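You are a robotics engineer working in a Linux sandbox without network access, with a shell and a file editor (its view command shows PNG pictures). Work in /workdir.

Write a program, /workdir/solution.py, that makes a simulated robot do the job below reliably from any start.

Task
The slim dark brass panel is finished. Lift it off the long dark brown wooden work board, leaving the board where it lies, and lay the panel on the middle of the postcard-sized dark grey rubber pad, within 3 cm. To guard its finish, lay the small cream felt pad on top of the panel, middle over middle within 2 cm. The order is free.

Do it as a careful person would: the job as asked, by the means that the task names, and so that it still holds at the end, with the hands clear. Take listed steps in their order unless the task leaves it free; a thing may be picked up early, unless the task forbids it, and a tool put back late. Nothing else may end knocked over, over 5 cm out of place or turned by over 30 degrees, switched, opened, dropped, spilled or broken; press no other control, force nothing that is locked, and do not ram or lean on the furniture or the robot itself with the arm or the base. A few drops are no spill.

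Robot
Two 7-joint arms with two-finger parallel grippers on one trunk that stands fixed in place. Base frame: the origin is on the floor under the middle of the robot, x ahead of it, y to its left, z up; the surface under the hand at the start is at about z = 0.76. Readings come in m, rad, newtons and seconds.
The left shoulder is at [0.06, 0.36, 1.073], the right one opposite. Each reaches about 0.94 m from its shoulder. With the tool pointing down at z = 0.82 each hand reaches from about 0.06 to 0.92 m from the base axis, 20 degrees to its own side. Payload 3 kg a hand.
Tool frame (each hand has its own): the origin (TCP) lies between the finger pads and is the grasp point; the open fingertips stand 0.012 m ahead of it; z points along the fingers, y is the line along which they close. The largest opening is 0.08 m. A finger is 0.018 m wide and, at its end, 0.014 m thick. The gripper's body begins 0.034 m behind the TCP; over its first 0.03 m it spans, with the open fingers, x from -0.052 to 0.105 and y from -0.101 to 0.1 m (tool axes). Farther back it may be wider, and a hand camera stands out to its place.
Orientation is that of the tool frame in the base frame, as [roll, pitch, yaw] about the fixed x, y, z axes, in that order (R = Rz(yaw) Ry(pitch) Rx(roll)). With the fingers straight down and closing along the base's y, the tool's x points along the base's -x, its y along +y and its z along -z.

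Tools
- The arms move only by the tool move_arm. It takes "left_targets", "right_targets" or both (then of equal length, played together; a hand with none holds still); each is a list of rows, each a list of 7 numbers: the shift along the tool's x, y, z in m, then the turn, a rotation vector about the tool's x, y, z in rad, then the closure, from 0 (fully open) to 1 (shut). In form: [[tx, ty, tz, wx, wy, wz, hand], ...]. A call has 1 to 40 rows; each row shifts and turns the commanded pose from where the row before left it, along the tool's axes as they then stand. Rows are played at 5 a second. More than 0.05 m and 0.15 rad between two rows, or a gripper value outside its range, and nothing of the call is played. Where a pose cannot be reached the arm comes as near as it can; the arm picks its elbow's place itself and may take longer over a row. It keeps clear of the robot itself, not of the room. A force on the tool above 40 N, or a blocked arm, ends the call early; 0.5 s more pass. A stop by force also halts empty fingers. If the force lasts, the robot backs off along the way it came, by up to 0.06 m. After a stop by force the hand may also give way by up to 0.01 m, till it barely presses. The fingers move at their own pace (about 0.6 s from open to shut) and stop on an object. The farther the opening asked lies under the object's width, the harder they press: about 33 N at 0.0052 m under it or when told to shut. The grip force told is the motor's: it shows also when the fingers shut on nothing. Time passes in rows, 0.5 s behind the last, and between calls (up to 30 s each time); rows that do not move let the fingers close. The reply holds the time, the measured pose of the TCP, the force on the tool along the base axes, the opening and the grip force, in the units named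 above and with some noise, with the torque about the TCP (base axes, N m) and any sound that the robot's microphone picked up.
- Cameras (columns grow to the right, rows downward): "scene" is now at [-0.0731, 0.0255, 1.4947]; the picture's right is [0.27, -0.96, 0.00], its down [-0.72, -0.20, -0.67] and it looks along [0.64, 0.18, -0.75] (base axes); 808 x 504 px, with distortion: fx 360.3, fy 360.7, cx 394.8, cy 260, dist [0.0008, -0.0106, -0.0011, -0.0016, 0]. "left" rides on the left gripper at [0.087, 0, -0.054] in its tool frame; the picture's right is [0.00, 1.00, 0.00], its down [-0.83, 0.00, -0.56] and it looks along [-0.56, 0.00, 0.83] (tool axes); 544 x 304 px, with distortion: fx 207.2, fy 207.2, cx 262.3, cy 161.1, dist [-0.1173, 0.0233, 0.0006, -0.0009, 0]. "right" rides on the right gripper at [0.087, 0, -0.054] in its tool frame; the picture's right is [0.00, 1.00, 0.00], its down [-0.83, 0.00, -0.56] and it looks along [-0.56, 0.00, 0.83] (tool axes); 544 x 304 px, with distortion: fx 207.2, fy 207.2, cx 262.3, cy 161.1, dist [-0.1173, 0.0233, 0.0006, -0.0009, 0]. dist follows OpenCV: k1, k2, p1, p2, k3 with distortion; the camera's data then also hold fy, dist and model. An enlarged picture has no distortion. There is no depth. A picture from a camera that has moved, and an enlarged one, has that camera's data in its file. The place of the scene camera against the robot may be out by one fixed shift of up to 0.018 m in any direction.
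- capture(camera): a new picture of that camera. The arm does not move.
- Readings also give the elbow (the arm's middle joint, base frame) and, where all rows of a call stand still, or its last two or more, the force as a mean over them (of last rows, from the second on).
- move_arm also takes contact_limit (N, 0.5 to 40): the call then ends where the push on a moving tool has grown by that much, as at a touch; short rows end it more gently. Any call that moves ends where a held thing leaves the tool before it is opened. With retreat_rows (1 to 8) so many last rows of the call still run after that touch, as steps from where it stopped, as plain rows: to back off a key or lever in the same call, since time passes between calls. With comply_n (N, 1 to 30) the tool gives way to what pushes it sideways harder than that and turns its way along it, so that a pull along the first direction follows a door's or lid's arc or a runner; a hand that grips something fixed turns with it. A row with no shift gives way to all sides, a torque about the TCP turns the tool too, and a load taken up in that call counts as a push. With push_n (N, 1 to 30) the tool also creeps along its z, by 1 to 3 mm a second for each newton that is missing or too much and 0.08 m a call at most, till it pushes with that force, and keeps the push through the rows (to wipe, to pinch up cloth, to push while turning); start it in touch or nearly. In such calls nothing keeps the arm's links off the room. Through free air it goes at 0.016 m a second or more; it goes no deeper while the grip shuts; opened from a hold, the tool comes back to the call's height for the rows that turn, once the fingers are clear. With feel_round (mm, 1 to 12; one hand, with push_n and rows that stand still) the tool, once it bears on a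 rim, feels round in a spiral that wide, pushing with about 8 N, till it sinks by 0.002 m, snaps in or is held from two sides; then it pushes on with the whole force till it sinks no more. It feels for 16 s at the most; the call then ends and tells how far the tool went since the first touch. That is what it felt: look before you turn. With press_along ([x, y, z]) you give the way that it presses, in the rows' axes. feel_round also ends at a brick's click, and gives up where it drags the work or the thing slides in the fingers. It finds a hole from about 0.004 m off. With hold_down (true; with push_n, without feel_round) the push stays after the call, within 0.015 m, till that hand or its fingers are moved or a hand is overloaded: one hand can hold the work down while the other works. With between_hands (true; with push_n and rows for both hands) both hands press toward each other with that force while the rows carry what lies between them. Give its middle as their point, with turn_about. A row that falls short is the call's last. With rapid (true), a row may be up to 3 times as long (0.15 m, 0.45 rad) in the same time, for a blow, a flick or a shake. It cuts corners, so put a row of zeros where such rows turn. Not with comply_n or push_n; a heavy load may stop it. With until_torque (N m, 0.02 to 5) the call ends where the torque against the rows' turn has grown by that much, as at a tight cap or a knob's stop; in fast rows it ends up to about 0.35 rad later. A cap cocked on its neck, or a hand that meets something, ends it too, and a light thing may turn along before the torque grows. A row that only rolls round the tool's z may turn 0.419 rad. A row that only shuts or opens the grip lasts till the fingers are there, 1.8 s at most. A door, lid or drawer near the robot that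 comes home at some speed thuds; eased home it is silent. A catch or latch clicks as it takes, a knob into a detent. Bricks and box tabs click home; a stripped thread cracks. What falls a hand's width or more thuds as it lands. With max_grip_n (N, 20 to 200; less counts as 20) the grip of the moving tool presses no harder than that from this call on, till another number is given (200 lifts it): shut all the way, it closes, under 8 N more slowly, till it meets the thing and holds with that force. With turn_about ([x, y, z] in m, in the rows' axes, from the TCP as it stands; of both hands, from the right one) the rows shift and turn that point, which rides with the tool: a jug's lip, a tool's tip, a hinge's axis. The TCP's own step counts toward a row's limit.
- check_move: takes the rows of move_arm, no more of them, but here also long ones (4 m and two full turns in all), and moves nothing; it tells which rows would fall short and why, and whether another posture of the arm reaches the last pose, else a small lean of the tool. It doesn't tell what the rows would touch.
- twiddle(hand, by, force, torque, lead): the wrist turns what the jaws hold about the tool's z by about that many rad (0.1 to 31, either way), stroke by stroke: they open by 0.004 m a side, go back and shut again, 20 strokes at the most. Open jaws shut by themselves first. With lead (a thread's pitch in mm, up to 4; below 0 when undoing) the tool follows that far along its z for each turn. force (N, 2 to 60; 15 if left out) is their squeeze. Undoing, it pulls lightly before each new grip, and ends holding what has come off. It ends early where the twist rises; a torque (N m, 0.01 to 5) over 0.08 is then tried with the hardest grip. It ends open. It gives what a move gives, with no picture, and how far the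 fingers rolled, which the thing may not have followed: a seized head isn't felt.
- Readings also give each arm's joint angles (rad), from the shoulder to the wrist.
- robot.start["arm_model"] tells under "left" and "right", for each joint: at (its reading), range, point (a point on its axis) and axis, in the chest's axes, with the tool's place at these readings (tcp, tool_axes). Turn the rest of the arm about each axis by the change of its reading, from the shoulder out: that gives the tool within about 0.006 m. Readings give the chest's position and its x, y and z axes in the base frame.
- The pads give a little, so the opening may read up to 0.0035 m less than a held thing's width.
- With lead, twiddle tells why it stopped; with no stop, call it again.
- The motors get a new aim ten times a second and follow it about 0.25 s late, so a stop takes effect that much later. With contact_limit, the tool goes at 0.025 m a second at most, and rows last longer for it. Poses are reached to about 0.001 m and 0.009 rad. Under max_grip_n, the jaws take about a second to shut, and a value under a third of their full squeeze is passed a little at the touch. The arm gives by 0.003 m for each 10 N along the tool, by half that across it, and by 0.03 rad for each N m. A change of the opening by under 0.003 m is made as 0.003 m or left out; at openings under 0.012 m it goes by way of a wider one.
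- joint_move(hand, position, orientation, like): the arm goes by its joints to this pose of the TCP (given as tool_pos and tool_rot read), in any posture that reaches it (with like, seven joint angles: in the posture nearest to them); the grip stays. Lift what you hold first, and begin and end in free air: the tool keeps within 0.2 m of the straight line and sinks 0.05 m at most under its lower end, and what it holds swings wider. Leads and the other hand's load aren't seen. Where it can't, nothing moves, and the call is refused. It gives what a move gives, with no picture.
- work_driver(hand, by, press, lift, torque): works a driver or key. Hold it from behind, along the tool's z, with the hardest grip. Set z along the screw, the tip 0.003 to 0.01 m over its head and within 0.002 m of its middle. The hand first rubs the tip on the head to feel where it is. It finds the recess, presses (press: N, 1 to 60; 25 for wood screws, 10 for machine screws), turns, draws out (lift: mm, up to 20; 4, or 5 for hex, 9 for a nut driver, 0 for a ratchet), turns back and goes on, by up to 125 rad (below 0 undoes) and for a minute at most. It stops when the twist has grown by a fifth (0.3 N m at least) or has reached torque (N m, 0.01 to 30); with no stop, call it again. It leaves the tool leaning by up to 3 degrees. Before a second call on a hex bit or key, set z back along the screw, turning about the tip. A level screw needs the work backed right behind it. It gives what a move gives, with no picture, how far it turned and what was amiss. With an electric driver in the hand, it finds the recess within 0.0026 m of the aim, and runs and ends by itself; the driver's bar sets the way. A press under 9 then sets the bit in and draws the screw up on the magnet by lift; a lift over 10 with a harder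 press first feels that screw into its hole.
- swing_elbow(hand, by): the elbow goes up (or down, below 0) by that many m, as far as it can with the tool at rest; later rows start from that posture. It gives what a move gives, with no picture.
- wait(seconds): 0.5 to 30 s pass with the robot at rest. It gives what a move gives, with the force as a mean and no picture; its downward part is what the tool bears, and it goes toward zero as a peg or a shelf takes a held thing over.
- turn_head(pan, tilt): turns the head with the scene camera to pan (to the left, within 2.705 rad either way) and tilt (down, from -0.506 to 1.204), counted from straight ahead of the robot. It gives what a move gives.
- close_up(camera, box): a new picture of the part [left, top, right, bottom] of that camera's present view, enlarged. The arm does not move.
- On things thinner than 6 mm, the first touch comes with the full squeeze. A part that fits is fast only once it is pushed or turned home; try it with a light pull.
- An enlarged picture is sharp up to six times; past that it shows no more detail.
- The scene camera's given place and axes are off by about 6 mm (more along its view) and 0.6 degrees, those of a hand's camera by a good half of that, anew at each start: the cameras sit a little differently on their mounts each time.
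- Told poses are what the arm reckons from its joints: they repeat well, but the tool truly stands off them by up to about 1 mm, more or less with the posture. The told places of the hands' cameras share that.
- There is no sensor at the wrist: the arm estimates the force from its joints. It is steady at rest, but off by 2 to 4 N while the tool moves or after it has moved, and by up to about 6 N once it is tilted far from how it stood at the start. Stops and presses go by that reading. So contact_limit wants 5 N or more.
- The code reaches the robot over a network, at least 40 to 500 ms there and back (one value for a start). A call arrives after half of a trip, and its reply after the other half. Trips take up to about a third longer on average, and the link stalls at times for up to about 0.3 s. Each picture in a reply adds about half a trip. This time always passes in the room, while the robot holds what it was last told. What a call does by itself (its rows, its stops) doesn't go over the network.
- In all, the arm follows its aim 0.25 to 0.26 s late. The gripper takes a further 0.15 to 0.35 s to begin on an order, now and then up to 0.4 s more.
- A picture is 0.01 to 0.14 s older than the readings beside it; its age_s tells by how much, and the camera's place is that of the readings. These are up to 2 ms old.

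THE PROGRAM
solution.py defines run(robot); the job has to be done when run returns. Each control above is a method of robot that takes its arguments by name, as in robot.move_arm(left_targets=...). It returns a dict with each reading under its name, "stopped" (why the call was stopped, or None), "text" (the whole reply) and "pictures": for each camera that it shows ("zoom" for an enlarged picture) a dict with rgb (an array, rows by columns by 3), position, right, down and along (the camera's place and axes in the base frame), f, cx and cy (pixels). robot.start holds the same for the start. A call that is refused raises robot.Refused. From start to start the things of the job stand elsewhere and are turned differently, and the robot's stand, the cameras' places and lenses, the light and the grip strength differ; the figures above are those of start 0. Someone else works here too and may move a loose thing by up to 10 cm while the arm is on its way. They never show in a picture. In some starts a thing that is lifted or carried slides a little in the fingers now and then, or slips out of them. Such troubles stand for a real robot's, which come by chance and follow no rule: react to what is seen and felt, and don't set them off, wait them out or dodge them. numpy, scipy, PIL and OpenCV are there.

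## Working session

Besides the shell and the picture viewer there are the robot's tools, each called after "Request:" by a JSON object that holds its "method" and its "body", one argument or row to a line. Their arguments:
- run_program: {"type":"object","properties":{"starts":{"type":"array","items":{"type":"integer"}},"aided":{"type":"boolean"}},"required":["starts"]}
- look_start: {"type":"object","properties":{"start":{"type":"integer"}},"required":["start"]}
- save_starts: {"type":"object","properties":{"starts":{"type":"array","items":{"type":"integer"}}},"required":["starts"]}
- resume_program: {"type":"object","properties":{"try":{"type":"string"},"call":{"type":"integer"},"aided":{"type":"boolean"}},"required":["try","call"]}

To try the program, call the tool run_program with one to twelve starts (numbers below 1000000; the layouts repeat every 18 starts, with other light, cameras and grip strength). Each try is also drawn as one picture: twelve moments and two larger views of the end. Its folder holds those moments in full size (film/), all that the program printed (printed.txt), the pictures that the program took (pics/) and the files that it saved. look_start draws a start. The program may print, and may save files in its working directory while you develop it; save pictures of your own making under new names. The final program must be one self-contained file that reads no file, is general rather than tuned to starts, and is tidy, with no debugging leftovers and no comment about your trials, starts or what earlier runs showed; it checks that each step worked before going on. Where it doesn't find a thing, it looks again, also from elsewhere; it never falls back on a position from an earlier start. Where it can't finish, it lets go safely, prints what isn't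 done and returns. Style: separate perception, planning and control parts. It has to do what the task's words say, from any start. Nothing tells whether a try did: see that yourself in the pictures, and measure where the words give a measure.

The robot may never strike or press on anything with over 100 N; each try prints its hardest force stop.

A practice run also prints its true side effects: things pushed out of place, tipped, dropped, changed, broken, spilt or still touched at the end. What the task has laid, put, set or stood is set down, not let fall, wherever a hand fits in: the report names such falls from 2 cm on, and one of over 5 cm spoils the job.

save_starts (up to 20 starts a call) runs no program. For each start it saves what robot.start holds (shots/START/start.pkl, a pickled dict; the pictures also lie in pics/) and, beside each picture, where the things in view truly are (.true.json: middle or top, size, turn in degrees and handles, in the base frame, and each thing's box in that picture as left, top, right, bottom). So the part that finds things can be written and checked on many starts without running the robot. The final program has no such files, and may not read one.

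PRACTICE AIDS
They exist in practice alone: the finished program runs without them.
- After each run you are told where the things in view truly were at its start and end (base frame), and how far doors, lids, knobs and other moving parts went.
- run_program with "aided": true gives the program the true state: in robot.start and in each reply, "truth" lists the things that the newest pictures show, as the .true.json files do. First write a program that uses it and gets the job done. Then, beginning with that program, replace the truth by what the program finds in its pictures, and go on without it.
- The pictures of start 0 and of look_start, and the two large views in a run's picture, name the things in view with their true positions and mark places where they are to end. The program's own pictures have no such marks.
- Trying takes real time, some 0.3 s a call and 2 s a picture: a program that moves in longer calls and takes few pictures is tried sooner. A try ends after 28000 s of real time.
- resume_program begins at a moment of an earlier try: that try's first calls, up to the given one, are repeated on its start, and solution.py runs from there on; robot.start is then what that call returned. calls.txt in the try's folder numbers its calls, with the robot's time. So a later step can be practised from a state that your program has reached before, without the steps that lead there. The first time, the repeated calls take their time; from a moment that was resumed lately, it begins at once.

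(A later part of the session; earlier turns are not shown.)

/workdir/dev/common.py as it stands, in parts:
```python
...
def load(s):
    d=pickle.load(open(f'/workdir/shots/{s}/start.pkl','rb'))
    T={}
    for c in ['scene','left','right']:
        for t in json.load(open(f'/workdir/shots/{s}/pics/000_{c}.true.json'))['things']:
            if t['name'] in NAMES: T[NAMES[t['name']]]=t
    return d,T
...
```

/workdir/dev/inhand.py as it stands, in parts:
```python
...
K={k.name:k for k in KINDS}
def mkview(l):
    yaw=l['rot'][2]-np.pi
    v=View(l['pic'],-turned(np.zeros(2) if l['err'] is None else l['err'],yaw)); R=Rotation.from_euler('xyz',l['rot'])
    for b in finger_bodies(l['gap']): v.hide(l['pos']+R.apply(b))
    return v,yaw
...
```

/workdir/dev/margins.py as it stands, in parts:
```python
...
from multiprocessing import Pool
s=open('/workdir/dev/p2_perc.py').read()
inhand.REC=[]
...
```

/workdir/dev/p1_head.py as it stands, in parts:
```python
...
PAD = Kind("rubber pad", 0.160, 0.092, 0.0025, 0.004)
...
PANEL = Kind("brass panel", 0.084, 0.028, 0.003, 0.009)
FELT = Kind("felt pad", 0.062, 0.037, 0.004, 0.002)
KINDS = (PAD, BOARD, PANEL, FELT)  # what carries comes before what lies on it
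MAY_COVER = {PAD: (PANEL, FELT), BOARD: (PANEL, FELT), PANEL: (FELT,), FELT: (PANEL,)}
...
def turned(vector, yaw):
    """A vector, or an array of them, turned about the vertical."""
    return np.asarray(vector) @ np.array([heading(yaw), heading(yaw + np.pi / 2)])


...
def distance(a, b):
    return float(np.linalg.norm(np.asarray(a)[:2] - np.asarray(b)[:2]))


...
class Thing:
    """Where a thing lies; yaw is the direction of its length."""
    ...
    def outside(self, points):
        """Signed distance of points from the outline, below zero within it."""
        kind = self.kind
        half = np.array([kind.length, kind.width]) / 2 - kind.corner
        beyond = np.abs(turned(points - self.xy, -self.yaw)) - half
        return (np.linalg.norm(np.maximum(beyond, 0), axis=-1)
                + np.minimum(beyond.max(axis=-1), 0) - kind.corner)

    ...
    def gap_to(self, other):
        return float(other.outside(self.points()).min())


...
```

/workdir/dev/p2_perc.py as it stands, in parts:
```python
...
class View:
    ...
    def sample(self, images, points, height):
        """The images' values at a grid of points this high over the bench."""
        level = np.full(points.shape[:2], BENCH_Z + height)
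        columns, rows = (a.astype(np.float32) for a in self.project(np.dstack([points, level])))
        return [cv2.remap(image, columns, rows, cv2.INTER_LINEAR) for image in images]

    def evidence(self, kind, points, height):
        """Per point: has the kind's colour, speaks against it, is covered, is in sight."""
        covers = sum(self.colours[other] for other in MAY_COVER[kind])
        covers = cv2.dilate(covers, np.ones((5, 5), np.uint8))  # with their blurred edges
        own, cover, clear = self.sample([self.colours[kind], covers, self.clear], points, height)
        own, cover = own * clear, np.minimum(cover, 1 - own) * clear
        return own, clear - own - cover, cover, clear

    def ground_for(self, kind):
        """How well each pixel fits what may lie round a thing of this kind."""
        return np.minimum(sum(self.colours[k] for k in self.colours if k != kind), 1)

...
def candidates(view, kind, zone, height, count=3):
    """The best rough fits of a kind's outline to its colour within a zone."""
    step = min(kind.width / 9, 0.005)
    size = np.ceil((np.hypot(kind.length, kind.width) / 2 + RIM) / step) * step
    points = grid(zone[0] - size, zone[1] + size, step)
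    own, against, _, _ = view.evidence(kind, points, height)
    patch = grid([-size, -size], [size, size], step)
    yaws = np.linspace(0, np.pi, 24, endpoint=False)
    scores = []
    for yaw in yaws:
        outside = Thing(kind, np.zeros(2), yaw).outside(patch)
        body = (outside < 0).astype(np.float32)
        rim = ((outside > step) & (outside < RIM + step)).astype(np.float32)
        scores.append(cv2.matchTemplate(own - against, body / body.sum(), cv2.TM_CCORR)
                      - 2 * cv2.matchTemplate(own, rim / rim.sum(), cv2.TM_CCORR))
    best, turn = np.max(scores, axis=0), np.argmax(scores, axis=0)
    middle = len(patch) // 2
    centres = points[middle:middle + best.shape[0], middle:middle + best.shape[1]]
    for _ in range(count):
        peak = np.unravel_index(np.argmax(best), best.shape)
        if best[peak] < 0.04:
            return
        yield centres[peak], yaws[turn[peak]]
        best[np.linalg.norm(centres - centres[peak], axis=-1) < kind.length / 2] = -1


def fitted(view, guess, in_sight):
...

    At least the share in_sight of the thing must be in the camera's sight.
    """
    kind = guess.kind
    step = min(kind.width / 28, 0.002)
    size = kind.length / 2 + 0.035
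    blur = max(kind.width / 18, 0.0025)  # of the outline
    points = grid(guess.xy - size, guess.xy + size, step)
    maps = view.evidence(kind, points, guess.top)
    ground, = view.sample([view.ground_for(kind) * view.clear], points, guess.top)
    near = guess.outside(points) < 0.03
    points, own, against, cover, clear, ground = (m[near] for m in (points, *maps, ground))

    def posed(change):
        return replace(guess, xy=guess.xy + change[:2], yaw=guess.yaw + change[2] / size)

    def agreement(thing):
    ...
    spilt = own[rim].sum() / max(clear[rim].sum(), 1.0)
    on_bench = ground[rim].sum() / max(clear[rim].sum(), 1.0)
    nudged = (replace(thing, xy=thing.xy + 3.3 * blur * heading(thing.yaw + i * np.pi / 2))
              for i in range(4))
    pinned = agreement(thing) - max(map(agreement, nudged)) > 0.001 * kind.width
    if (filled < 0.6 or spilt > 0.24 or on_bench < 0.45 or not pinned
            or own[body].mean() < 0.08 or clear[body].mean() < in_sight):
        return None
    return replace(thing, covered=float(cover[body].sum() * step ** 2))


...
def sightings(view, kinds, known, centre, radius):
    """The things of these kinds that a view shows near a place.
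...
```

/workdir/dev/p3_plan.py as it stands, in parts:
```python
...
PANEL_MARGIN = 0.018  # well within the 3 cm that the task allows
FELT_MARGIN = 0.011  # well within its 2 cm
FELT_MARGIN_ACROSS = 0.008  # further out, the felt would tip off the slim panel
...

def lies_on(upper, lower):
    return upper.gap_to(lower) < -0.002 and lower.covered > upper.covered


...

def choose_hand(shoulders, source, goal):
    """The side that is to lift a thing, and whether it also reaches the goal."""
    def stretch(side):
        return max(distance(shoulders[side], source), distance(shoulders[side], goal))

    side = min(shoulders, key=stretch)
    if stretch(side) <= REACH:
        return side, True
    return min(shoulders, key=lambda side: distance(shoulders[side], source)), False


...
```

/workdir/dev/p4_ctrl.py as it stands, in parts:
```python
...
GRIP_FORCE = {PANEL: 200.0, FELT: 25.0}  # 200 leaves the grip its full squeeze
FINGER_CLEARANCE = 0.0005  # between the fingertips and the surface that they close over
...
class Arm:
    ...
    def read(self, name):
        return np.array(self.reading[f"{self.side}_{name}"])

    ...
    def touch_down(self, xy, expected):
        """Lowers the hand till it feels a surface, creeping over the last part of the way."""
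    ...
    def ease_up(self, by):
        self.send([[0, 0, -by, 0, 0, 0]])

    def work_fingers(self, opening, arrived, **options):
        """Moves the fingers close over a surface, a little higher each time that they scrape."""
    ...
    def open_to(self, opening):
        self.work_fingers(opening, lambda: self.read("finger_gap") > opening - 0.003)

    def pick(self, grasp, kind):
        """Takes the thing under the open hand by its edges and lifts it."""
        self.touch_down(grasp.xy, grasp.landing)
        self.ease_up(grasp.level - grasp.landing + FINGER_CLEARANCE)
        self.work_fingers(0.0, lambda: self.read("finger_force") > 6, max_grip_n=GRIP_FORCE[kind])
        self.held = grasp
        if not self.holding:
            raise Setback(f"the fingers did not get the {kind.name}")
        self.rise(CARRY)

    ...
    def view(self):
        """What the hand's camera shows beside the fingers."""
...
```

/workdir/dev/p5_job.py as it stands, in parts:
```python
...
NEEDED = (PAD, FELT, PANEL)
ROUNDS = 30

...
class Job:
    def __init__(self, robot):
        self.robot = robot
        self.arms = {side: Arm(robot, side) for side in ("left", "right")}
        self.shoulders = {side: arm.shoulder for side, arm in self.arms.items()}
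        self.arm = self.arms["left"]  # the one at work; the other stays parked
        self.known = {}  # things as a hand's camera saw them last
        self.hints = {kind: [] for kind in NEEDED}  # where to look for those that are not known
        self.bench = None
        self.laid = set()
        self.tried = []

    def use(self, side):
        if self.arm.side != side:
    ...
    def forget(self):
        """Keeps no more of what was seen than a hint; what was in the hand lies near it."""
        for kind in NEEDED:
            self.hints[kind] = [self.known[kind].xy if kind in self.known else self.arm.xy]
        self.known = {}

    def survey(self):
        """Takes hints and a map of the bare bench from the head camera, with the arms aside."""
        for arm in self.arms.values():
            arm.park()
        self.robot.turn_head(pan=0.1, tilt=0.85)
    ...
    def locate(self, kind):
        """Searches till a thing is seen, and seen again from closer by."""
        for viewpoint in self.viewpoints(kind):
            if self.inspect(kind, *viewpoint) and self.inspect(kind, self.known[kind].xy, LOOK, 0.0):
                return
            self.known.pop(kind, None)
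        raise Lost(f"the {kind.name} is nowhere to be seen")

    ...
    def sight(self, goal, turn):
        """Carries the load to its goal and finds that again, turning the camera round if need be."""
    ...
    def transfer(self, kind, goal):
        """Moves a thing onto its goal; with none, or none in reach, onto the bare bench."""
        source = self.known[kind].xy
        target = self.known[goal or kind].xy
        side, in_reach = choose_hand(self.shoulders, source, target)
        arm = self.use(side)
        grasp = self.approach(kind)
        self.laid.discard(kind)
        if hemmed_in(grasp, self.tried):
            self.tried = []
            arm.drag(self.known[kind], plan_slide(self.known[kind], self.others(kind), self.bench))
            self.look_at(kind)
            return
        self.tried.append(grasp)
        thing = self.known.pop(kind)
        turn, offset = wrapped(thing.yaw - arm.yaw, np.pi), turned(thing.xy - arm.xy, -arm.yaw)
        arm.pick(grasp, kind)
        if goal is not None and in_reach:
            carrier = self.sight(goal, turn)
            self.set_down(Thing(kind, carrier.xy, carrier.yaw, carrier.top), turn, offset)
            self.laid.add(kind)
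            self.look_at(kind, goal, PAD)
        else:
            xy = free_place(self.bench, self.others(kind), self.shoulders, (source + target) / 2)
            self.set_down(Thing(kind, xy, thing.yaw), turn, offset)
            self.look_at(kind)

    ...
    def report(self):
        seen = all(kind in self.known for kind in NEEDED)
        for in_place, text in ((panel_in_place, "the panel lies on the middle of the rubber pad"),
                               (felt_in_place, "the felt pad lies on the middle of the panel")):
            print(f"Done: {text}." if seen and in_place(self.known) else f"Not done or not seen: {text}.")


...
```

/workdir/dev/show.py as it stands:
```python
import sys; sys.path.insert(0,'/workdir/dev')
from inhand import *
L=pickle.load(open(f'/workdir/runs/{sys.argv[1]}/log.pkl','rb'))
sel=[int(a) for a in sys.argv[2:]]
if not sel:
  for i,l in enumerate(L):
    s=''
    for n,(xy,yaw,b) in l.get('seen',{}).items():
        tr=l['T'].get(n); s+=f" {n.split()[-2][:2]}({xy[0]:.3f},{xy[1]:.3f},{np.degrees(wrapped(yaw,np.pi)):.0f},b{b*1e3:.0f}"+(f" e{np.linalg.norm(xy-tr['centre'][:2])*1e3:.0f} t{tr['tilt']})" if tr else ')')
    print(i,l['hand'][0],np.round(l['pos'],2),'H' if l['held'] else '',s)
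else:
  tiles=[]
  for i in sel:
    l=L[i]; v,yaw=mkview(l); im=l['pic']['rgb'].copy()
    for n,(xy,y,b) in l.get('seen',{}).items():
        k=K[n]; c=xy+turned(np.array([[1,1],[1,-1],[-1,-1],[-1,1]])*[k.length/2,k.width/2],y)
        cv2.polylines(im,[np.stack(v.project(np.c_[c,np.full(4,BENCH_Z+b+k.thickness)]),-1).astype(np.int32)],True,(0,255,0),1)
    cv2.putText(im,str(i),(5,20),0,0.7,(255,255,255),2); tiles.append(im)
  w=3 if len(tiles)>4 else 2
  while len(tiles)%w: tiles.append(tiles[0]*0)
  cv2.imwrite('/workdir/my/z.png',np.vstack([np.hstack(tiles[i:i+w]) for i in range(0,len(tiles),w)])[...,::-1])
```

Request:
{"method": "run_program", "body": {
  "starts": [26,29,30,31,33],
  "aided": true
}}

```text
start 26: the program ran to its end; ended at 202 s after 92 calls; force stops 0; side effects: none; picture: runs/013_start26/film.png
truly, at the start (base frame, m): brass control plate middle [0.58, -0.191, 0.768], turned -90.0 degrees; parts pad middle [0.574, 0.279, 0.761], turned 149.0 degrees; felt pad middle [0.697, -0.245, 0.762], turned -90.0 degrees; rosewood blank middle [0.58, -0.191, 0.763], turned -90.0 degrees; guitar pick middle [0.781, 0.358, 0.761], turned 60.0 degrees; buffing cloth middle [0.853, 0.128, 0.763], its own corners [[0.746, 0.225, 0.763], [0.754, 0.028, 0.763], [0.953, 0.035, 0.763], [0.945, 0.232, 0.763]], 100% lying open; guitar pick middle [0.809, 0.428, 0.761], turned 10.0 degrees; sanding block middle [0.82, -0.321, 0.773], turned -20.0 degrees; cross screwdriver middle [0.8, -0.51, 0.775], turned -82.0 degrees; guitar pick middle [0.783, 0.484, 0.761], turned -40.0 degrees; flat screwdriver middle [0.855, -0.51, 0.775], turned -86.0 degrees; guitar jack plug middle [0.88, 0.478, 0.767], turned 177.0 degrees; guitar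 pick middle [0.798, 0.541, 0.761], turned -90.0 degrees
truly, at the end (base frame, m): brass control plate middle [0.693, -0.242, 0.765], turned -88.0 degrees; parts pad middle [0.574, 0.279, 0.761], turned 149.0 degrees; felt pad middle [0.697, -0.245, 0.762], turned -90.0 degrees; guitar pick middle [0.798, 0.541, 0.761], turned -90.0 degrees; guitar pick middle [0.783, 0.484, 0.761], turned -40.0 degrees; guitar pick middle [0.809, 0.428, 0.761], turned 10.0 degrees; guitar jack plug middle [0.88, 0.478, 0.767], turned 177.0 degrees; guitar pick middle [0.781, 0.358, 0.761], turned 60.0 degrees; guitar bass knob middle [0.916, 0.72, 0.819], turned to 300.0 degrees (shut 0.0, open 300.0); foam wax applicator middle [0.97, 0.51, 0.773]; guitar tone knob middle [0.966, 0.724, 0.823], turned to 300.0 degrees (shut 0.0, open 300.0); guitar volume knob middle [0.945, 0.769, 0.825], turned to 300.0 degrees (shut 0.0, open 300.0); wax tin middle [1.065, 0.46, 0.769], turned -90.0 degrees
truly, parts that move: guitar bass knob turns from 0 (shut) to 300 (open) degrees: 300 at the start, 300 to 300 on the way, 300 at the end; guitar volume knob turns from 0 (shut) to 300 (open) degrees: 300 at the start, 300 to 300 on the way, 300 at the end; guitar tone knob turns from 0 (shut) to 300 (open) degrees: 300 at the start, 300 to 300 on the way, 300 at the end
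SCENARIO panel_on_felt
staged at 63.8
the felt pad is nowhere to be seen
Not done or not seen: the panel lies on the middle of the rubber pad.
Not done or not seen: the felt pad lies on the middle of the panel.
RESULT panel-pad [ 119. -521.    4.] felt-panel [ 4. -3. -3.]
t 201.6 looks 32 rises [0.3]

start 29: the program ran to its end; ended at 278 s after 139 calls; force stops 0; side effects: none; picture: runs/013_start29/film.png
truly, at the start (base frame, m): brass control plate middle [0.587, -0.1, 0.768], turned -90.0 degrees; parts pad middle [0.484, 0.124, 0.761], turned -132.0 degrees; felt pad middle [0.594, 0.106, 0.762], turned -90.0 degrees; rosewood blank middle [0.587, -0.1, 0.763], turned -90.0 degrees; sanding block middle [0.827, -0.23, 0.773], turned -20.0 degrees; cross screwdriver middle [0.75, -0.46, 0.775], turned -82.0 degrees; guitar pick middle [0.731, 0.408, 0.761], turned 60.0 degrees; flat screwdriver middle [0.805, -0.46, 0.775], turned -86.0 degrees; buffing cloth middle [0.803, 0.178, 0.763], its own corners [[0.696, 0.274, 0.763], [0.704, 0.077, 0.763], [0.903, 0.085, 0.763], [0.895, 0.282, 0.763]], 100% lying open; guitar pick middle [0.76, 0.478, 0.761], turned 10.0 degrees; brass slide middle [0.98, -0.23, 0.79], turned -90.0 degrees; guitar pick middle [0.733, 0.534, 0.761], turned -40.0 degrees
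truly, at the end (base frame, m): brass control plate middle [0.483, 0.126, 0.764], turned -132.0 degrees; parts pad middle [0.482, 0.126, 0.761], turned -132.0 degrees; felt pad middle [0.485, 0.131, 0.767], turned 51.0 degrees; rosewood blank middle [0.586, -0.1, 0.763], turned -90.0 degrees; buffing cloth middle [0.803, 0.178, 0.763], its own corners [[0.696, 0.274, 0.763], [0.704, 0.077, 0.763], [0.903, 0.085, 0.763], [0.895, 0.282, 0.763]], 100% lying open; guitar pick middle [0.731, 0.408, 0.761], turned 60.0 degrees
SCENARIO off_centre
   STOP 54.8 stopped in row 9 (right hand): the held thing left the tool; the commanded pose is now the measured one
staged at 135.8
MOVE ['felt pad', None]
MOVE ['brass panel', 'rubber pad']
MOVE ['felt pad', 'brass panel']
   STOP 232.7 stopped in row 6 (left hand): the held thing left the tool; the commanded pose is now the measured one
Looking again: the thing has slipped out of the fingers.
MOVE ['felt pad', 'brass panel']
MOVE None
Done: the panel lies on the middle of the rubber pad.
Done: the felt pad lies on the middle of the panel.
RESULT panel-pad [1. 0. 3.] felt-panel [2. 5. 3.]
t 277.7 looks 36 rises [0.2, 0.1, 0.0, 0.0, 0.1, 0.0, 0.1]

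start 30: the program ran to its end; ended at 115 s after 54 calls; force stops 0; side effects: none; picture: runs/013_start30/film.png
truly, at the start (base frame, m): brass control plate middle [0.48, -0.246, 0.768], turned -90.0 degrees; parts pad middle [0.423, 0.128, 0.761], turned 38.0 degrees; felt pad middle [0.545, -0.025, 0.762], turned -90.0 degrees; rosewood blank middle [0.48, -0.246, 0.763], turned -90.0 degrees; buffing cloth middle [0.753, 0.078, 0.763], its own corners [[0.646, 0.174, 0.763], [0.654, -0.022, 0.763], [0.853, -0.015, 0.763], [0.845, 0.182, 0.763]], 100% lying open; sanding block middle [0.72, -0.376, 0.773], turned -20.0 degrees; guitar pick middle [0.681, 0.308, 0.761], turned 60.0 degrees
truly, at the end (base frame, m): brass control plate middle [0.422, 0.133, 0.764], turned -142.0 degrees; parts pad middle [0.423, 0.128, 0.761], turned 38.0 degrees; felt pad middle [0.42, 0.134, 0.767], turned -138.0 degrees; guitar pick middle [0.681, 0.308, 0.761], turned 60.0 degrees; buffing cloth middle [0.753, 0.078, 0.763], its own corners [[0.646, 0.174, 0.763], [0.654, -0.022, 0.763], [0.853, -0.015, 0.763], [0.845, 0.182, 0.763]], 100% lying open; guitar pick middle [0.709, 0.378, 0.761], turned 10.0 degrees; guitar pick middle [0.683, 0.434, 0.761], turned -40.0 degrees
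SCENARIO refind
staged at 105.8
MOVE None
Done: the panel lies on the middle of the rubber pad.
Done: the felt pad lies on the middle of the panel.
RESULT panel-pad [-1.  5.  3.] felt-panel [-2.  1.  3.]
t 114.4 looks 13 rises [0.0, 0.2]

start 31: the program ran to its end; ended at 98 s after 59 calls; force stops 0; side effects: none; picture: runs/013_start31/film.png
truly, at the start (base frame, m): brass control plate middle [0.43, -0.15, 0.768], turned -90.0 degrees; parts pad middle [0.387, 0.269, 0.761], turned -84.0 degrees; felt pad middle [0.572, -0.251, 0.762], turned -90.0 degrees; buffing cloth middle [0.753, 0.128, 0.763], its own corners [[0.646, 0.225, 0.763], [0.654, 0.028, 0.763], [0.853, 0.035, 0.763], [0.845, 0.232, 0.763]], 100% lying open; sanding block middle [0.67, -0.28, 0.773], turned -20.0 degrees; guitar pick middle [0.681, 0.358, 0.761], turned 60.0 degrees; cross screwdriver middle [0.7, -0.51, 0.775], turned -82.0 degrees; rosewood blank middle [0.43, -0.15, 0.763], turned -90.0 degrees; flat screwdriver middle [0.755, -0.51, 0.775], turned -86.0 degrees; guitar pick middle [0.709, 0.428, 0.761], turned 10.0 degrees; guitar pick middle [0.683, 0.484, 0.761], turned -40.0 degrees
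truly, at the end (base frame, m): brass control plate middle [0.43, -0.15, 0.768], turned -90.0 degrees; parts pad middle [0.387, 0.269, 0.761], turned -84.0 degrees; felt pad middle [0.572, -0.251, 0.762], turned -90.0 degrees; guitar pick middle [0.698, 0.541, 0.761], turned -90.0 degrees; guitar pick middle [0.683, 0.484, 0.761], turned -40.0 degrees; guitar jack plug middle [0.78, 0.478, 0.767], turned 177.0 degrees; guitar pick middle [0.709, 0.428, 0.761], turned 10.0 degrees; guitar bass knob middle [0.816, 0.72, 0.819], turned to 300.0 degrees (shut 0.0, open 300.0); foam wax applicator middle [0.87, 0.51, 0.773]; guitar tone knob middle [0.866, 0.724, 0.823], turned to 300.0 degrees (shut 0.0, open 300.0); guitar pick middle [0.681, 0.358, 0.761], turned 60.0 degrees; guitar volume knob middle [0.845, 0.769, 0.825], turned to 300.0 degrees (shut 0.0, open 300.0); wax tin middle [0.965, 0.46, 0.769], turned -90.0 degrees; near case catch middle [1.046, 0.529, 0.771], turned to -0.0 degrees (shut 0.0, open 80.0); electric guitar middle [1.225, 0.829, 0.819], turned -93.0 degrees; bag of neck screws middle [1.063, 0.484, 0.772]
truly, parts that move: polishing wheel turns from 0 (shut) to 360 (open) degrees: 0 at the start, 0 to 0 on the way, 0 at the end; amp volume knob turns from 0 (shut) to 300 (open) degrees: 0 at the start, 0 to 0 on the way, 0 at the end; amp tone knob turns from 0 (shut) to 300 (open) degrees: 150 at the start, 150 to 150 on the way, 150 at the end; amp power switch turns from -24 (shut) to 24 (open) degrees: -24 at the start, -24 to -24 on the way, -24 at the end; amp gain knob turns from 0 (shut) to 300 (open) degrees: 90 at the start, 90 to 90 on the way, 90 at the end; guitar bass knob turns from 0 (shut) to 300 (open) degrees: 300 at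 the start, 300 to 300 on the way, 300 at the end; guitar tone knob turns from 0 (shut) to 300 (open) degrees: 300 at the start, 300 to 300 on the way, 300 at the end; guitar volume knob turns from 0 (shut) to 300 (open) degrees: 300 at the start, 300 to 300 on the way, 300 at the end
SCENARIO lost
staged at 0
the felt pad is nowhere to be seen
Not done or not seen: the panel lies on the middle of the rubber pad.
Not done or not seen: the felt pad lies on the middle of the panel.
RESULT panel-pad [  43. -419.    7.] felt-panel [ 142. -101.   -6.]
t 97.5 looks 22 rises []

start 33: the program ran to its end; ended at 657 s after 332 calls; force stops 0; side effects: none; picture: runs/013_start33/film.png
truly, at the start (base frame, m): brass control plate middle [0.583, -0.1, 0.768], turned -90.0 degrees; parts pad middle [0.509, 0.173, 0.761], turned 13.0 degrees; felt pad middle [0.653, 0.026, 0.762], turned -90.0 degrees; rosewood blank middle [0.583, -0.1, 0.763], turned -90.0 degrees; sanding block middle [0.823, -0.23, 0.773], turned -20.0 degrees; cross screwdriver middle [0.75, -0.46, 0.775], turned -82.0 degrees; flat screwdriver middle [0.805, -0.46, 0.775], turned -86.0 degrees; buffing cloth middle [0.803, 0.178, 0.763], its own corners [[0.696, 0.274, 0.763], [0.704, 0.077, 0.763], [0.903, 0.085, 0.763], [0.895, 0.282, 0.763]], 100% lying open; guitar pick middle [0.731, 0.408, 0.761], turned 60.0 degrees; brass slide middle [0.98, -0.23, 0.79], turned -90.0 degrees; guitar pick middle [0.76, 0.478, 0.761], turned 10.0 degrees; pliers middle [0.888, -0.48, 0.768], turned 85.0 degrees; buffing compound bar middle [0.975, -0.41, 0.771], turned -96.0 degrees; guitar pick middle [0.733, 0.534, 0.761], turned -40.0 degrees; guitar jack plug middle [0.83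, 0.528, 0.767], turned 177.0 degrees; guitar lead middle [0.996, 0.286, 0.812]
truly, at the end (base frame, m): brass control plate middle [0.512, 0.175, 0.764], turned -166.0 degrees; parts pad middle [0.509, 0.173, 0.761], turned 13.0 degrees; felt pad middle [0.515, 0.177, 0.767], turned 16.0 degrees; rosewood blank middle [0.584, -0.1, 0.763], turned -90.0 degrees; buffing cloth middle [0.803, 0.178, 0.763], its own corners [[0.696, 0.274, 0.763], [0.704, 0.077, 0.763], [0.903, 0.085, 0.763], [0.895, 0.282, 0.763]], 100% lying open; guitar pick middle [0.731, 0.408, 0.761], turned 60.0 degrees; guitar pick middle [0.76, 0.478, 0.761], turned 10.0 degrees
SCENARIO no_surface
staged at 0
MOVE ['brass panel', 'rubber pad']
   STOP 52.2 stopped in row 15 (left hand): the held thing left the tool; the commanded pose is now the measured one
Looking again: the thing has slipped out of the fingers.
MOVE ['brass panel', 'rubber pad']
Looking again: staged failure.
MOVE ['brass panel', 'rubber pad']
MOVE ['felt pad', 'brass panel']
   STOP 166.5 stopped in row 15 (left hand): the held thing left the tool; the commanded pose is now the measured one
Looking again: the thing has slipped out of the fingers.
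MOVE ['brass panel', None]
Looking again: the fingers did not get the brass panel.
MOVE ['brass panel', None]
Looking again: the fingers did not get the brass panel.
MOVE ['brass panel', None]
   STOP 258.8 stopped in row 8 (left hand): the held thing left the tool; the commanded pose is now the measured one
Looking again: the thing has slipped out of the fingers.
MOVE ['felt pad', None]
   STOP 289.9 stopped in row 3 (left hand): the held thing left the tool; the commanded pose is now the measured one
Looking again: the thing has slipped out of the fingers.
MOVE ['felt pad', None]
   STOP 324.3 stopped in row 7 (left hand): the held thing left the tool; the commanded pose is now the measured one
Looking again: the thing has slipped out of the fingers.
MOVE ['felt pad', None]
Looking again: staged failure.
MOVE ['felt pad', None]
MOVE ['brass panel', 'rubber pad']
   STOP 438.2 stopped in row 27 (left hand): the held thing left the tool; the commanded pose is now the measured one
Looking again: the thing has slipped out of the fingers.
MOVE ['brass panel', 'rubber pad']
DRAG brass panel [0.   0.06]
MOVE ['brass panel', 'rubber pad']
   STOP 501.2 stopped in row 2 (left hand): the held thing left the tool; the commanded pose is now the measured one
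Looking again: the thing has slipped out of the fingers.
MOVE ['brass panel', 'rubber pad']
DRAG brass panel [0.   0.06]
MOVE ['brass panel', 'rubber pad']
   STOP 567.0 stopped in row 4 (left hand): the held thing left the tool; the commanded pose is now the measured one
Looking again: the thing has slipped out of the fingers.
MOVE ['brass panel', 'rubber pad']
MOVE ['felt pad', 'brass panel']
MOVE None
Done: the panel lies on the middle of the rubber pad.
Done: the felt pad lies on the middle of the panel.
RESULT panel-pad [3. 2. 3.] felt-panel [3. 2. 3.]
t 656.8 looks 99 rises [0.2, 0.1, 0.1, 0.4, 0.8, 0.4, -0.1, 0.1, 0.0, 0.3, 0.1, 0.2, 0.0, 0.1, 0.0, 0.0]
```

```bash
cd /workdir; python3 dev/show.py 013_start33 | sed -n '24,52p;68,90p' | cut -c1-170
```

```text
23 l [0.48 0.23 0.96]   ru(0.510,0.173,12,b0 e1 t0) br(0.512,0.174,12,b2 e1 t0) fe(0.556,0.151,-12,b2 e2 t5)
24 l [0.49 0.2  0.86]   ru(0.509,0.174,12,b0 e1 t0) br(0.511,0.174,12,b2 e2 t0) fe(0.555,0.152,-12,b2 e3 t5)
25 l [0.52 0.18 0.86]   ru(0.508,0.174,12,b0 e2 t0) br(0.509,0.175,12,b2 e3 t0) fe(0.552,0.152,-12,b2 e5 t5)
26 l [0.52 0.18 0.86]   ru(0.509,0.172,13,b0 e1 t0) br(0.510,0.172,12,b2 e2 t0) fe(0.553,0.150,-13,b2 e4 t5)
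27 l [0.52 0.17 0.81]   ru(0.510,0.175,13,b0 e2 t0) br(0.510,0.174,12,b2 e2 t0) fe(0.558,0.150,-15,b2 e1 t5)
28 l [0.47 0.23 0.96]   ru(0.510,0.173,12,b0 e1 t0) br(0.509,0.185,11,b2 e1 t0) fe(0.554,0.159,-13,b2 e1 t4)
29 l [0.49 0.2  0.86]   ru(0.509,0.174,13,b0 e1 t0) br(0.509,0.185,11,b2 e1 t0) fe(0.554,0.159,-12,b2 e2 t4)
30 l [0.5  0.18 0.86]   ru(0.508,0.175,13,b0 e2 t0) br(0.507,0.186,11,b2 e3 t0) fe(0.552,0.160,-12,b2 e4 t4)
31 l [0.51 0.19 0.86]   ru(0.510,0.173,13,b0 e1 t0) br(0.509,0.183,11,b2 e1 t0) fe(0.553,0.159,-14,b2 e2 t4)
32 l [0.52 0.18 0.81]   ru(0.510,0.175,14,b0 e2 t0) br(0.508,0.185,12,b2 e1 t0)
33 l [0.47 0.23 0.96]   ru(0.510,0.174,13,b0 e2 t0) br(0.507,0.198,9,b2 e1 t0) fe(0.553,0.168,-15,b2 e1 t3)
34 l [0.49 0.2  0.86]   ru(0.509,0.175,13,b0 e2 t0) br(0.507,0.199,9,b2 e2 t0) fe(0.552,0.169,-15,b2 e2 t3)
35 l [0.5  0.2  0.86]   ru(0.507,0.175,13,b0 e3 t0) br(0.505,0.199,9,b2 e3 t0) fe(0.550,0.169,-15,b2 e4 t3)
36 l [0.5  0.2  0.86]   ru(0.509,0.173,13,b0 e0 t0) br(0.506,0.196,9,b2 e1 t0) fe(0.556,0.166,-15,b2 e3 t3)
37 l [0.5  0.2  0.81]   ru(0.509,0.176,14,b0 e3 t0) br(0.506,0.198,9,b2 e2 t0)
38 l [0.47 0.23 0.96]   ru(0.510,0.175,13,b0 e2 t0) br(0.491,0.085,15,b0 e3 t0) fe(0.552,0.166,-12,b2 e2 t0)
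39 l [0.49 0.2  0.86]   ru(0.509,0.175,13,b0 e2 t0) br(0.489,0.085,16,b0 e4 t0) fe(0.552,0.167,-12,b2 e2 t0)
40 l [0.55 0.17 0.86]   ru(0.509,0.176,13,b0 e3 t0) br(0.487,0.086,14,b0 e5 t0) fe(0.550,0.167,-12,b2 e3 t0)
41 l [0.55 0.17 0.86]   ru(0.506,0.172,13,b0 e3 t0) br(0.491,0.084,14,b0 e2 t0) fe(0.551,0.164,-11,b2 e1 t0)
42 l [0.55 0.16 0.81]   ru(0.507,0.175,12,b0 e3 t0) br(0.491,0.087,14,b0 e5 t0) fe(0.552,0.167,-11,b2 e2 t0)
43 l [0.47 0.23 0.96]   ru(0.510,0.175,13,b0 e2 t0) br(0.491,0.085,14,b0 e3 t0) fe(0.548,0.168,-12,b2 e1 t0)
44 l [0.49 0.2  0.86]   ru(0.509,0.176,13,b0 e3 t0) br(0.489,0.085,17,b0 e4 t0) fe(0.547,0.169,-12,b2 e2 t0)
45 l [0.55 0.17 0.86]   ru(0.509,0.175,13,b0 e2 t0) br(0.488,0.086,13,b0 e5 t0) fe(0.546,0.169,-12,b2 e3 t0)
46 l [0.55 0.17 0.86]   ru(0.507,0.173,13,b0 e2 t0) br(0.491,0.084,14,b0 e2 t0) fe(0.547,0.167,-11,b2 e1 t0)
47 l [0.54 0.17 0.81]   ru(0.508,0.175,13,b0 e2 t0) br(0.491,0.087,14,b0 e5 t0) fe(0.547,0.168,-12,b2 e2 t0)
48 l [0.47 0.23 0.96]   ru(0.510,0.174,13,b0 e1 t0) br(0.492,0.083,13,b0 e2 t0) fe(0.499,0.070,-11,b0 e3 t6)
49 l [0.49 0.2  0.86]   ru(0.509,0.175,13,b0 e2 t0) br(0.489,0.084,15,b0 e3 t0) fe(0.497,0.076,-11,b3 e9 t6)
50 l [0.5  0.08 0.86]   ru(0.510,0.176,13,b0 e3 t0) br(0.490,0.083,13,b0 e1 t0) fe(0.496,0.074,-10,b3 e7 t6)
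51 l [0.5  0.07 0.86]   ru(0.510,0.170,13,b0 e3 t0) br(0.490,0.080,13,b0 e2 t0) fe(0.495,0.070,-11,b3 e5 t6)
67 l [0.5  0.17 0.86]   ru(0.507,0.175,13,b0 e2 t0) br(0.503,0.173,14,b2 e3 t0)
68 l [0.51 0.17 0.86]   ru(0.510,0.172,13,b0 e1 t0) br(0.504,0.171,14,b2 e1 t0)
69 l [0.5  0.17 0.81]   ru(0.509,0.174,13,b0 e1 t0) br(0.504,0.173,14,b2 e2 t0)
70 l [0.5  0.23 0.85]   ru(0.509,0.177,13,b0 e4 t0) br(0.504,0.224,2,b0 e2 t6)
71 l [0.5  0.22 0.86]   ru(0.507,0.176,12,b0 e4 t0) br(0.501,0.223,2,b0 e1 t6)
72 l [0.5  0.22 0.86]   ru(0.509,0.175,14,b0 e2 t0) br(0.503,0.222,2,b0 e2 t6)
73 l [0.5  0.22 0.81]   ru(0.508,0.177,14,b0 e4 t0) br(0.501,0.223,2,b2 e1 t6)
74 l [0.47 0.23 0.96]   ru(0.509,0.175,13,b0 e3 t0) br(0.502,0.242,1,b0 e1 t0)
75 l [0.49 0.2  0.86]   ru(0.508,0.176,13,b0 e4 t0) br(0.502,0.242,1,b0 e1 t0)
76 l [0.45 0.02 0.96]   wo(0.582,-0.096,90,b0 e5 t0) fe(0.466,-0.041,-15,b0 e1 t0)
77 l [ 0.46 -0.01  0.86]   wo(0.582,-0.095,-89,b0 e5 t0) fe(0.465,-0.040,-15,b0 e2 t0)
78 l [0.5  0.24 0.86]   ru(0.506,0.176,13,b0 e4 t0) br(0.501,0.243,1,b0 e3 t0)
79 l [0.5  0.24 0.86]   ru(0.510,0.175,14,b0 e2 t0) br(0.502,0.240,2,b0 e1 t0)
80 l [0.5  0.24 0.81]   ru(0.509,0.178,14,b0 e5 t0) br(0.501,0.242,2,b0 e2 t0)
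81 l [0.5  0.3  0.86]   ru(0.508,0.178,13,b0 e5 t0) br(0.502,0.301,2,b0 e2 t0)
82 l [0.5  0.3  0.86]   ru(0.500,0.176,11,b0 e10 t0) br(0.501,0.302,2,b0 e2 t0)
83 l [0.5  0.3  0.86]   ru(0.508,0.176,13,b0 e3 t0) br(0.502,0.299,2,b0 e1 t0)
84 l [0.5  0.3  0.81]   ru(0.505,0.180,14,b0 e8 t0) br(0.500,0.302,2,b0 e4 t0)
85 l [0.47 0.23 0.96]   ru(0.509,0.177,13,b0 e4 t0) br(0.502,0.259,9,b0 e3 t0)
86 l [0.49 0.2  0.86]   ru(0.509,0.178,13,b0 e5 t0) br(0.502,0.259,8,b0 e3 t0)
87 l [0.45 0.02 0.96]   wo(0.583,-0.095,89,b0 e5 t0) fe(0.467,-0.039,-15,b0 e3 t0)
88 l [ 0.46 -0.01  0.86]   wo(0.584,-0.094,-89,b0 e6 t0) fe(0.467,-0.038,-16,b0 e4 t0)
89 l [0.5  0.26 0.86]   ru(0.507,0.176,13,b0 e3 t0) br(0.500,0.258,9,b0 e2 t0)
```

```bash
cd /workdir; python3 dev/show.py 013_start33 24 27 69 70; python3 - <<'E'
import pickle
L=pickle.load(open('/workdir/runs/013_start33/log.pkl','rb'))
print({k:(t['centre'],t['tilt']) for k,t in L[24]['T'].items()})
E
```

```text
{'brass panel': ([0.511, 0.173, 0.764], 0), 'rubber pad': ([0.509, 0.173, 0.761], 0), 'felt pad': ([0.557, 0.15, 0.766], 5), 'work board': ([0.584, -0.1, 0.763], 0)}
```

View /workdir/my/z.png

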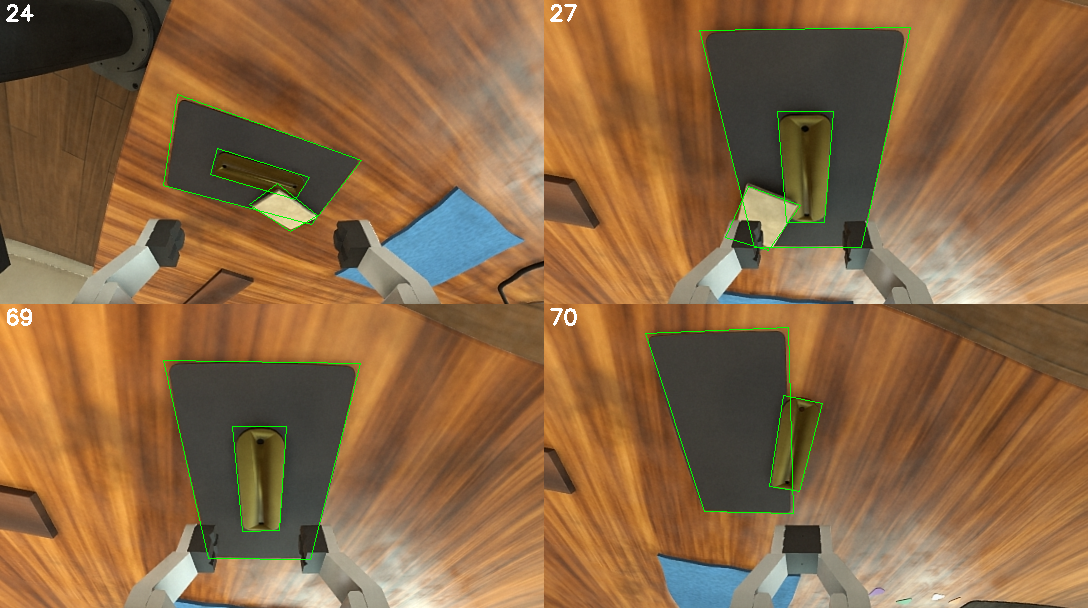

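```bash
cd /workdir; python3 - <<'E'
p=open('dev/p2_perc.py').read()
old=p[p.index("    def evidence"):p.index("    def ground_for")]
p=p.replace(old,'''    def cover_for(self, kind):
        """How well each pixel fits what may lie on a thing of this kind."""
        return sum(self.colours[other] for other in MAY_COVER[kind])

    def evidence(self, kind, points, height):
        """Per point: has the kind's colour, speaks against the kind, is in sight."""
        covers = cv2.dilate(self.cover_for(kind), np.ones((5, 5), np.uint8))  # with blurred edges
        own, cover, clear = self.sample([self.colours[kind], covers, self.clear], points, height)
        return own * clear, np.maximum(1 - own - cover, 0) * clear, clear

''')
p=p.replace("own, against, _, _ = view.evidence","own, against, _ = view.evidence")
old=p[p.index("    maps = view.evidence(kind, points, guess.top)"):p.index("    def posed")]
p=p.replace(old,'''    maps = [*view.evidence(kind, points, guess.top),
            *view.sample([view.cover_for(kind), view.ground_for(kind) * view.clear], points, guess.top)]
    near = guess.outside(points) < 0.03
    points, own, against, clear, cover, ground = (m[near] for m in (points, *maps))

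''')
p=p.replace("covered=float(cover[body].sum() * step ** 2))","covered=float(cover[outside < -0.002].sum() * step ** 2))")
open('dev/p2_perc.py','w').write(p)

p=open('dev/p3_plan.py').read()
old=p[p.index("def lies_on"):p.index("def choose_hand")]
p=p.replace(old,'''def uppermost(known):
    """Which of panel and felt lies on the other; None if they are not seen to overlap."""
    if FELT not in known or known[FELT].gap_to(known[PANEL]) > -0.002:
        return None
    return PANEL if known[FELT].covered > known[PANEL].covered + 1e-5 else FELT


def panel_in_place(known):
    return distance(known[PANEL].xy, known[PAD].xy) <= PANEL_MARGIN and uppermost(known) != PANEL


def felt_in_place(known):
    if uppermost(known) != FELT:
        return False
    along, across = turned(known[FELT].xy - known[PANEL].xy, -known[PANEL].yaw)
    return np.hypot(along, across) <= FELT_MARGIN and abs(across) <= FELT_MARGIN_ACROSS


def next_move(known, laid):
    """The kind to move and the kind to lay it on (None: aside); None when all is done.

    laid holds the kinds that the hand has set down on their goals; one that merely fell
    there is laid again.
    """
    if PANEL in laid and panel_in_place(known):
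        return None if FELT in laid and felt_in_place(known) else (FELT, PANEL)
    panel_goal = Thing(PANEL, known[PAD].xy, known[PAD].yaw)
    felt_in_way = FELT in known and known[FELT].gap_to(panel_goal) < 0.01
    upper = uppermost(known)
    if felt_in_way or upper == FELT:
        return upper or FELT, None
    return PANEL, PAD


''')
open('dev/p3_plan.py','w').write(p)

p=open('dev/p4_ctrl.py').read()
old=p[p.index("    def pick(self"):p.index("        self.held = grasp\n")]
p=p.replace(old,'''    def shut(self, force):
        self.work_fingers(0.0, lambda: self.read("finger_force") > 6, max_grip_n=force)

    def pick(self, grasp, kind):
        """Takes the thing under the open hand by its edges and lifts it."""
        self.touch_down(grasp.xy, grasp.landing)
        self.ease_up(grasp.level - grasp.landing + FINGER_CLEARANCE)
        self.shut(GRIP_FORCE[kind])
        if self.read("finger_gap") > grasp.span + 0.004:  # something wider lies under it
            self.open_to(grasp.opening)
            self.ease_up(FELT.thickness)
            self.shut(GRIP_FORCE[kind])
''')
open('dev/p4_ctrl.py','w').write(p)

p=open('dev/p5_job.py').read()
p=p.replace("ROUNDS = 30","ROUNDS = 45")
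p=p.replace("        self.tried = []\n\n    def use","        self.failed = []  # grasps that came up empty\n\n    def use")
p=p.replace("self.tried","self.failed")
p=p.replace("        arm.pick(grasp, kind)\n","        arm.pick(grasp, kind)\n        self.failed = []\n")
p=p.replace("        thing = self.known.pop(kind)\n","        thing, self.hints[kind] = self.known.pop(kind), []\n")
p=p.replace('''            self.hints[kind] = [self.known[kind].xy if kind in self.known else self.arm.xy]
''','''            if kind in self.known:
                self.hints[kind] = [self.known[kind].xy]
            elif not self.hints[kind]:
                self.hints[kind] = [self.arm.xy]
''')
p=p.replace('''                for kind in NEEDED:
                    if kind not in self.known:
                        self.locate(kind)
                move = next_move(self.known, self.laid)
                if move is None:
                    return
                self.transfer(*move)
''','''                for kind in (PAD, PANEL):
                    if kind not in self.known:
                        self.locate(kind)
                move = next_move(self.known, self.laid)
                if move is None:
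                    return
                if move[0] in self.known:
                    self.transfer(*move)
                else:
                    self.locate(move[0])
''')
p=p.replace("seen = all(kind in self.known for kind in NEEDED)","seen = PAD in self.known and PANEL in self.known")
open('dev/p5_job.py','w').write(p)
E
cat > dev/upper.py <<'E'
import sys; sys.path.insert(0,'/workdir/dev')
from inhand import *
exec(open('/workdir/dev/p3_plan.py').read())
n=0
for fn in sys.argv[1:]:
    for i,l in enumerate(pickle.load(open(fn,'rb'))):
        s=l.get('seen',{})
        if 'felt pad' in s and 'brass panel' in s and distance(s['felt pad'][0],s['brass panel'][0])<0.08:
            v,_=mkview(l); known={K[k]:Thing(K[k],*t) for k,t in l['known'].items()}
            seen=sightings(v,KINDS,known,l['centre'],l['radius'])
            if FELT not in seen or PANEL not in seen: print(fn,i,'lost'); continue
            u=uppermost(seen)
            if u is None: continue
            dz=l['T']['felt pad']['centre'][2]-l['T']['brass panel']['centre'][2]; n+=1
            if (u==FELT)!=(dz>0) or max(seen[FELT].covered,seen[PANEL].covered)<3e-4: print(fn.split('/')[-2],i,u.name,'dz',round(dz*1e3),'cov felt/panel',round(seen[FELT].covered*1e6),round(seen[PANEL].covered*1e6),'WRONG' if (u==FELT)!=(dz>0) else '')
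print(n)
E
python3 dev/upper.py runs/008*/log.pkl runs/009*/log.pkl runs/01[123]*/log.pkl; dev/build.sh quiet x_stage.py
```

```text
008_start0 6 brass panel dz -3 cov felt/panel 283 0 
008_start0 8 brass panel dz -3 cov felt/panel 235 0 
008_start0 9 brass panel dz -3 cov felt/panel 253 0 
013_start33 23 felt pad dz 2 cov felt/panel 23 25 
013_start33 24 brass panel dz 2 cov felt/panel 39 12 WRONG
013_start33 25 brass panel dz 2 cov felt/panel 35 23 WRONG
013_start33 26 felt pad dz 2 cov felt/panel 50 45 
013_start33 27 felt pad dz 2 cov felt/panel 0 40 
013_start33 28 felt pad dz 2 cov felt/panel 12 8 
013_start33 29 felt pad dz 2 cov felt/panel 11 8 
013_start33 30 felt pad dz 2 cov felt/panel 11 4 
013_start33 31 felt pad dz 2 cov felt/panel 22 26 
013_start33 33 felt pad dz 2 cov felt/panel 6 1 
013_start33 34 felt pad dz 2 cov felt/panel 4 0 
013_start33 35 felt pad dz 2 cov felt/panel 3 0 
013_start33 36 felt pad dz 2 cov felt/panel 0 1 
76
1051 ../solution.py
```

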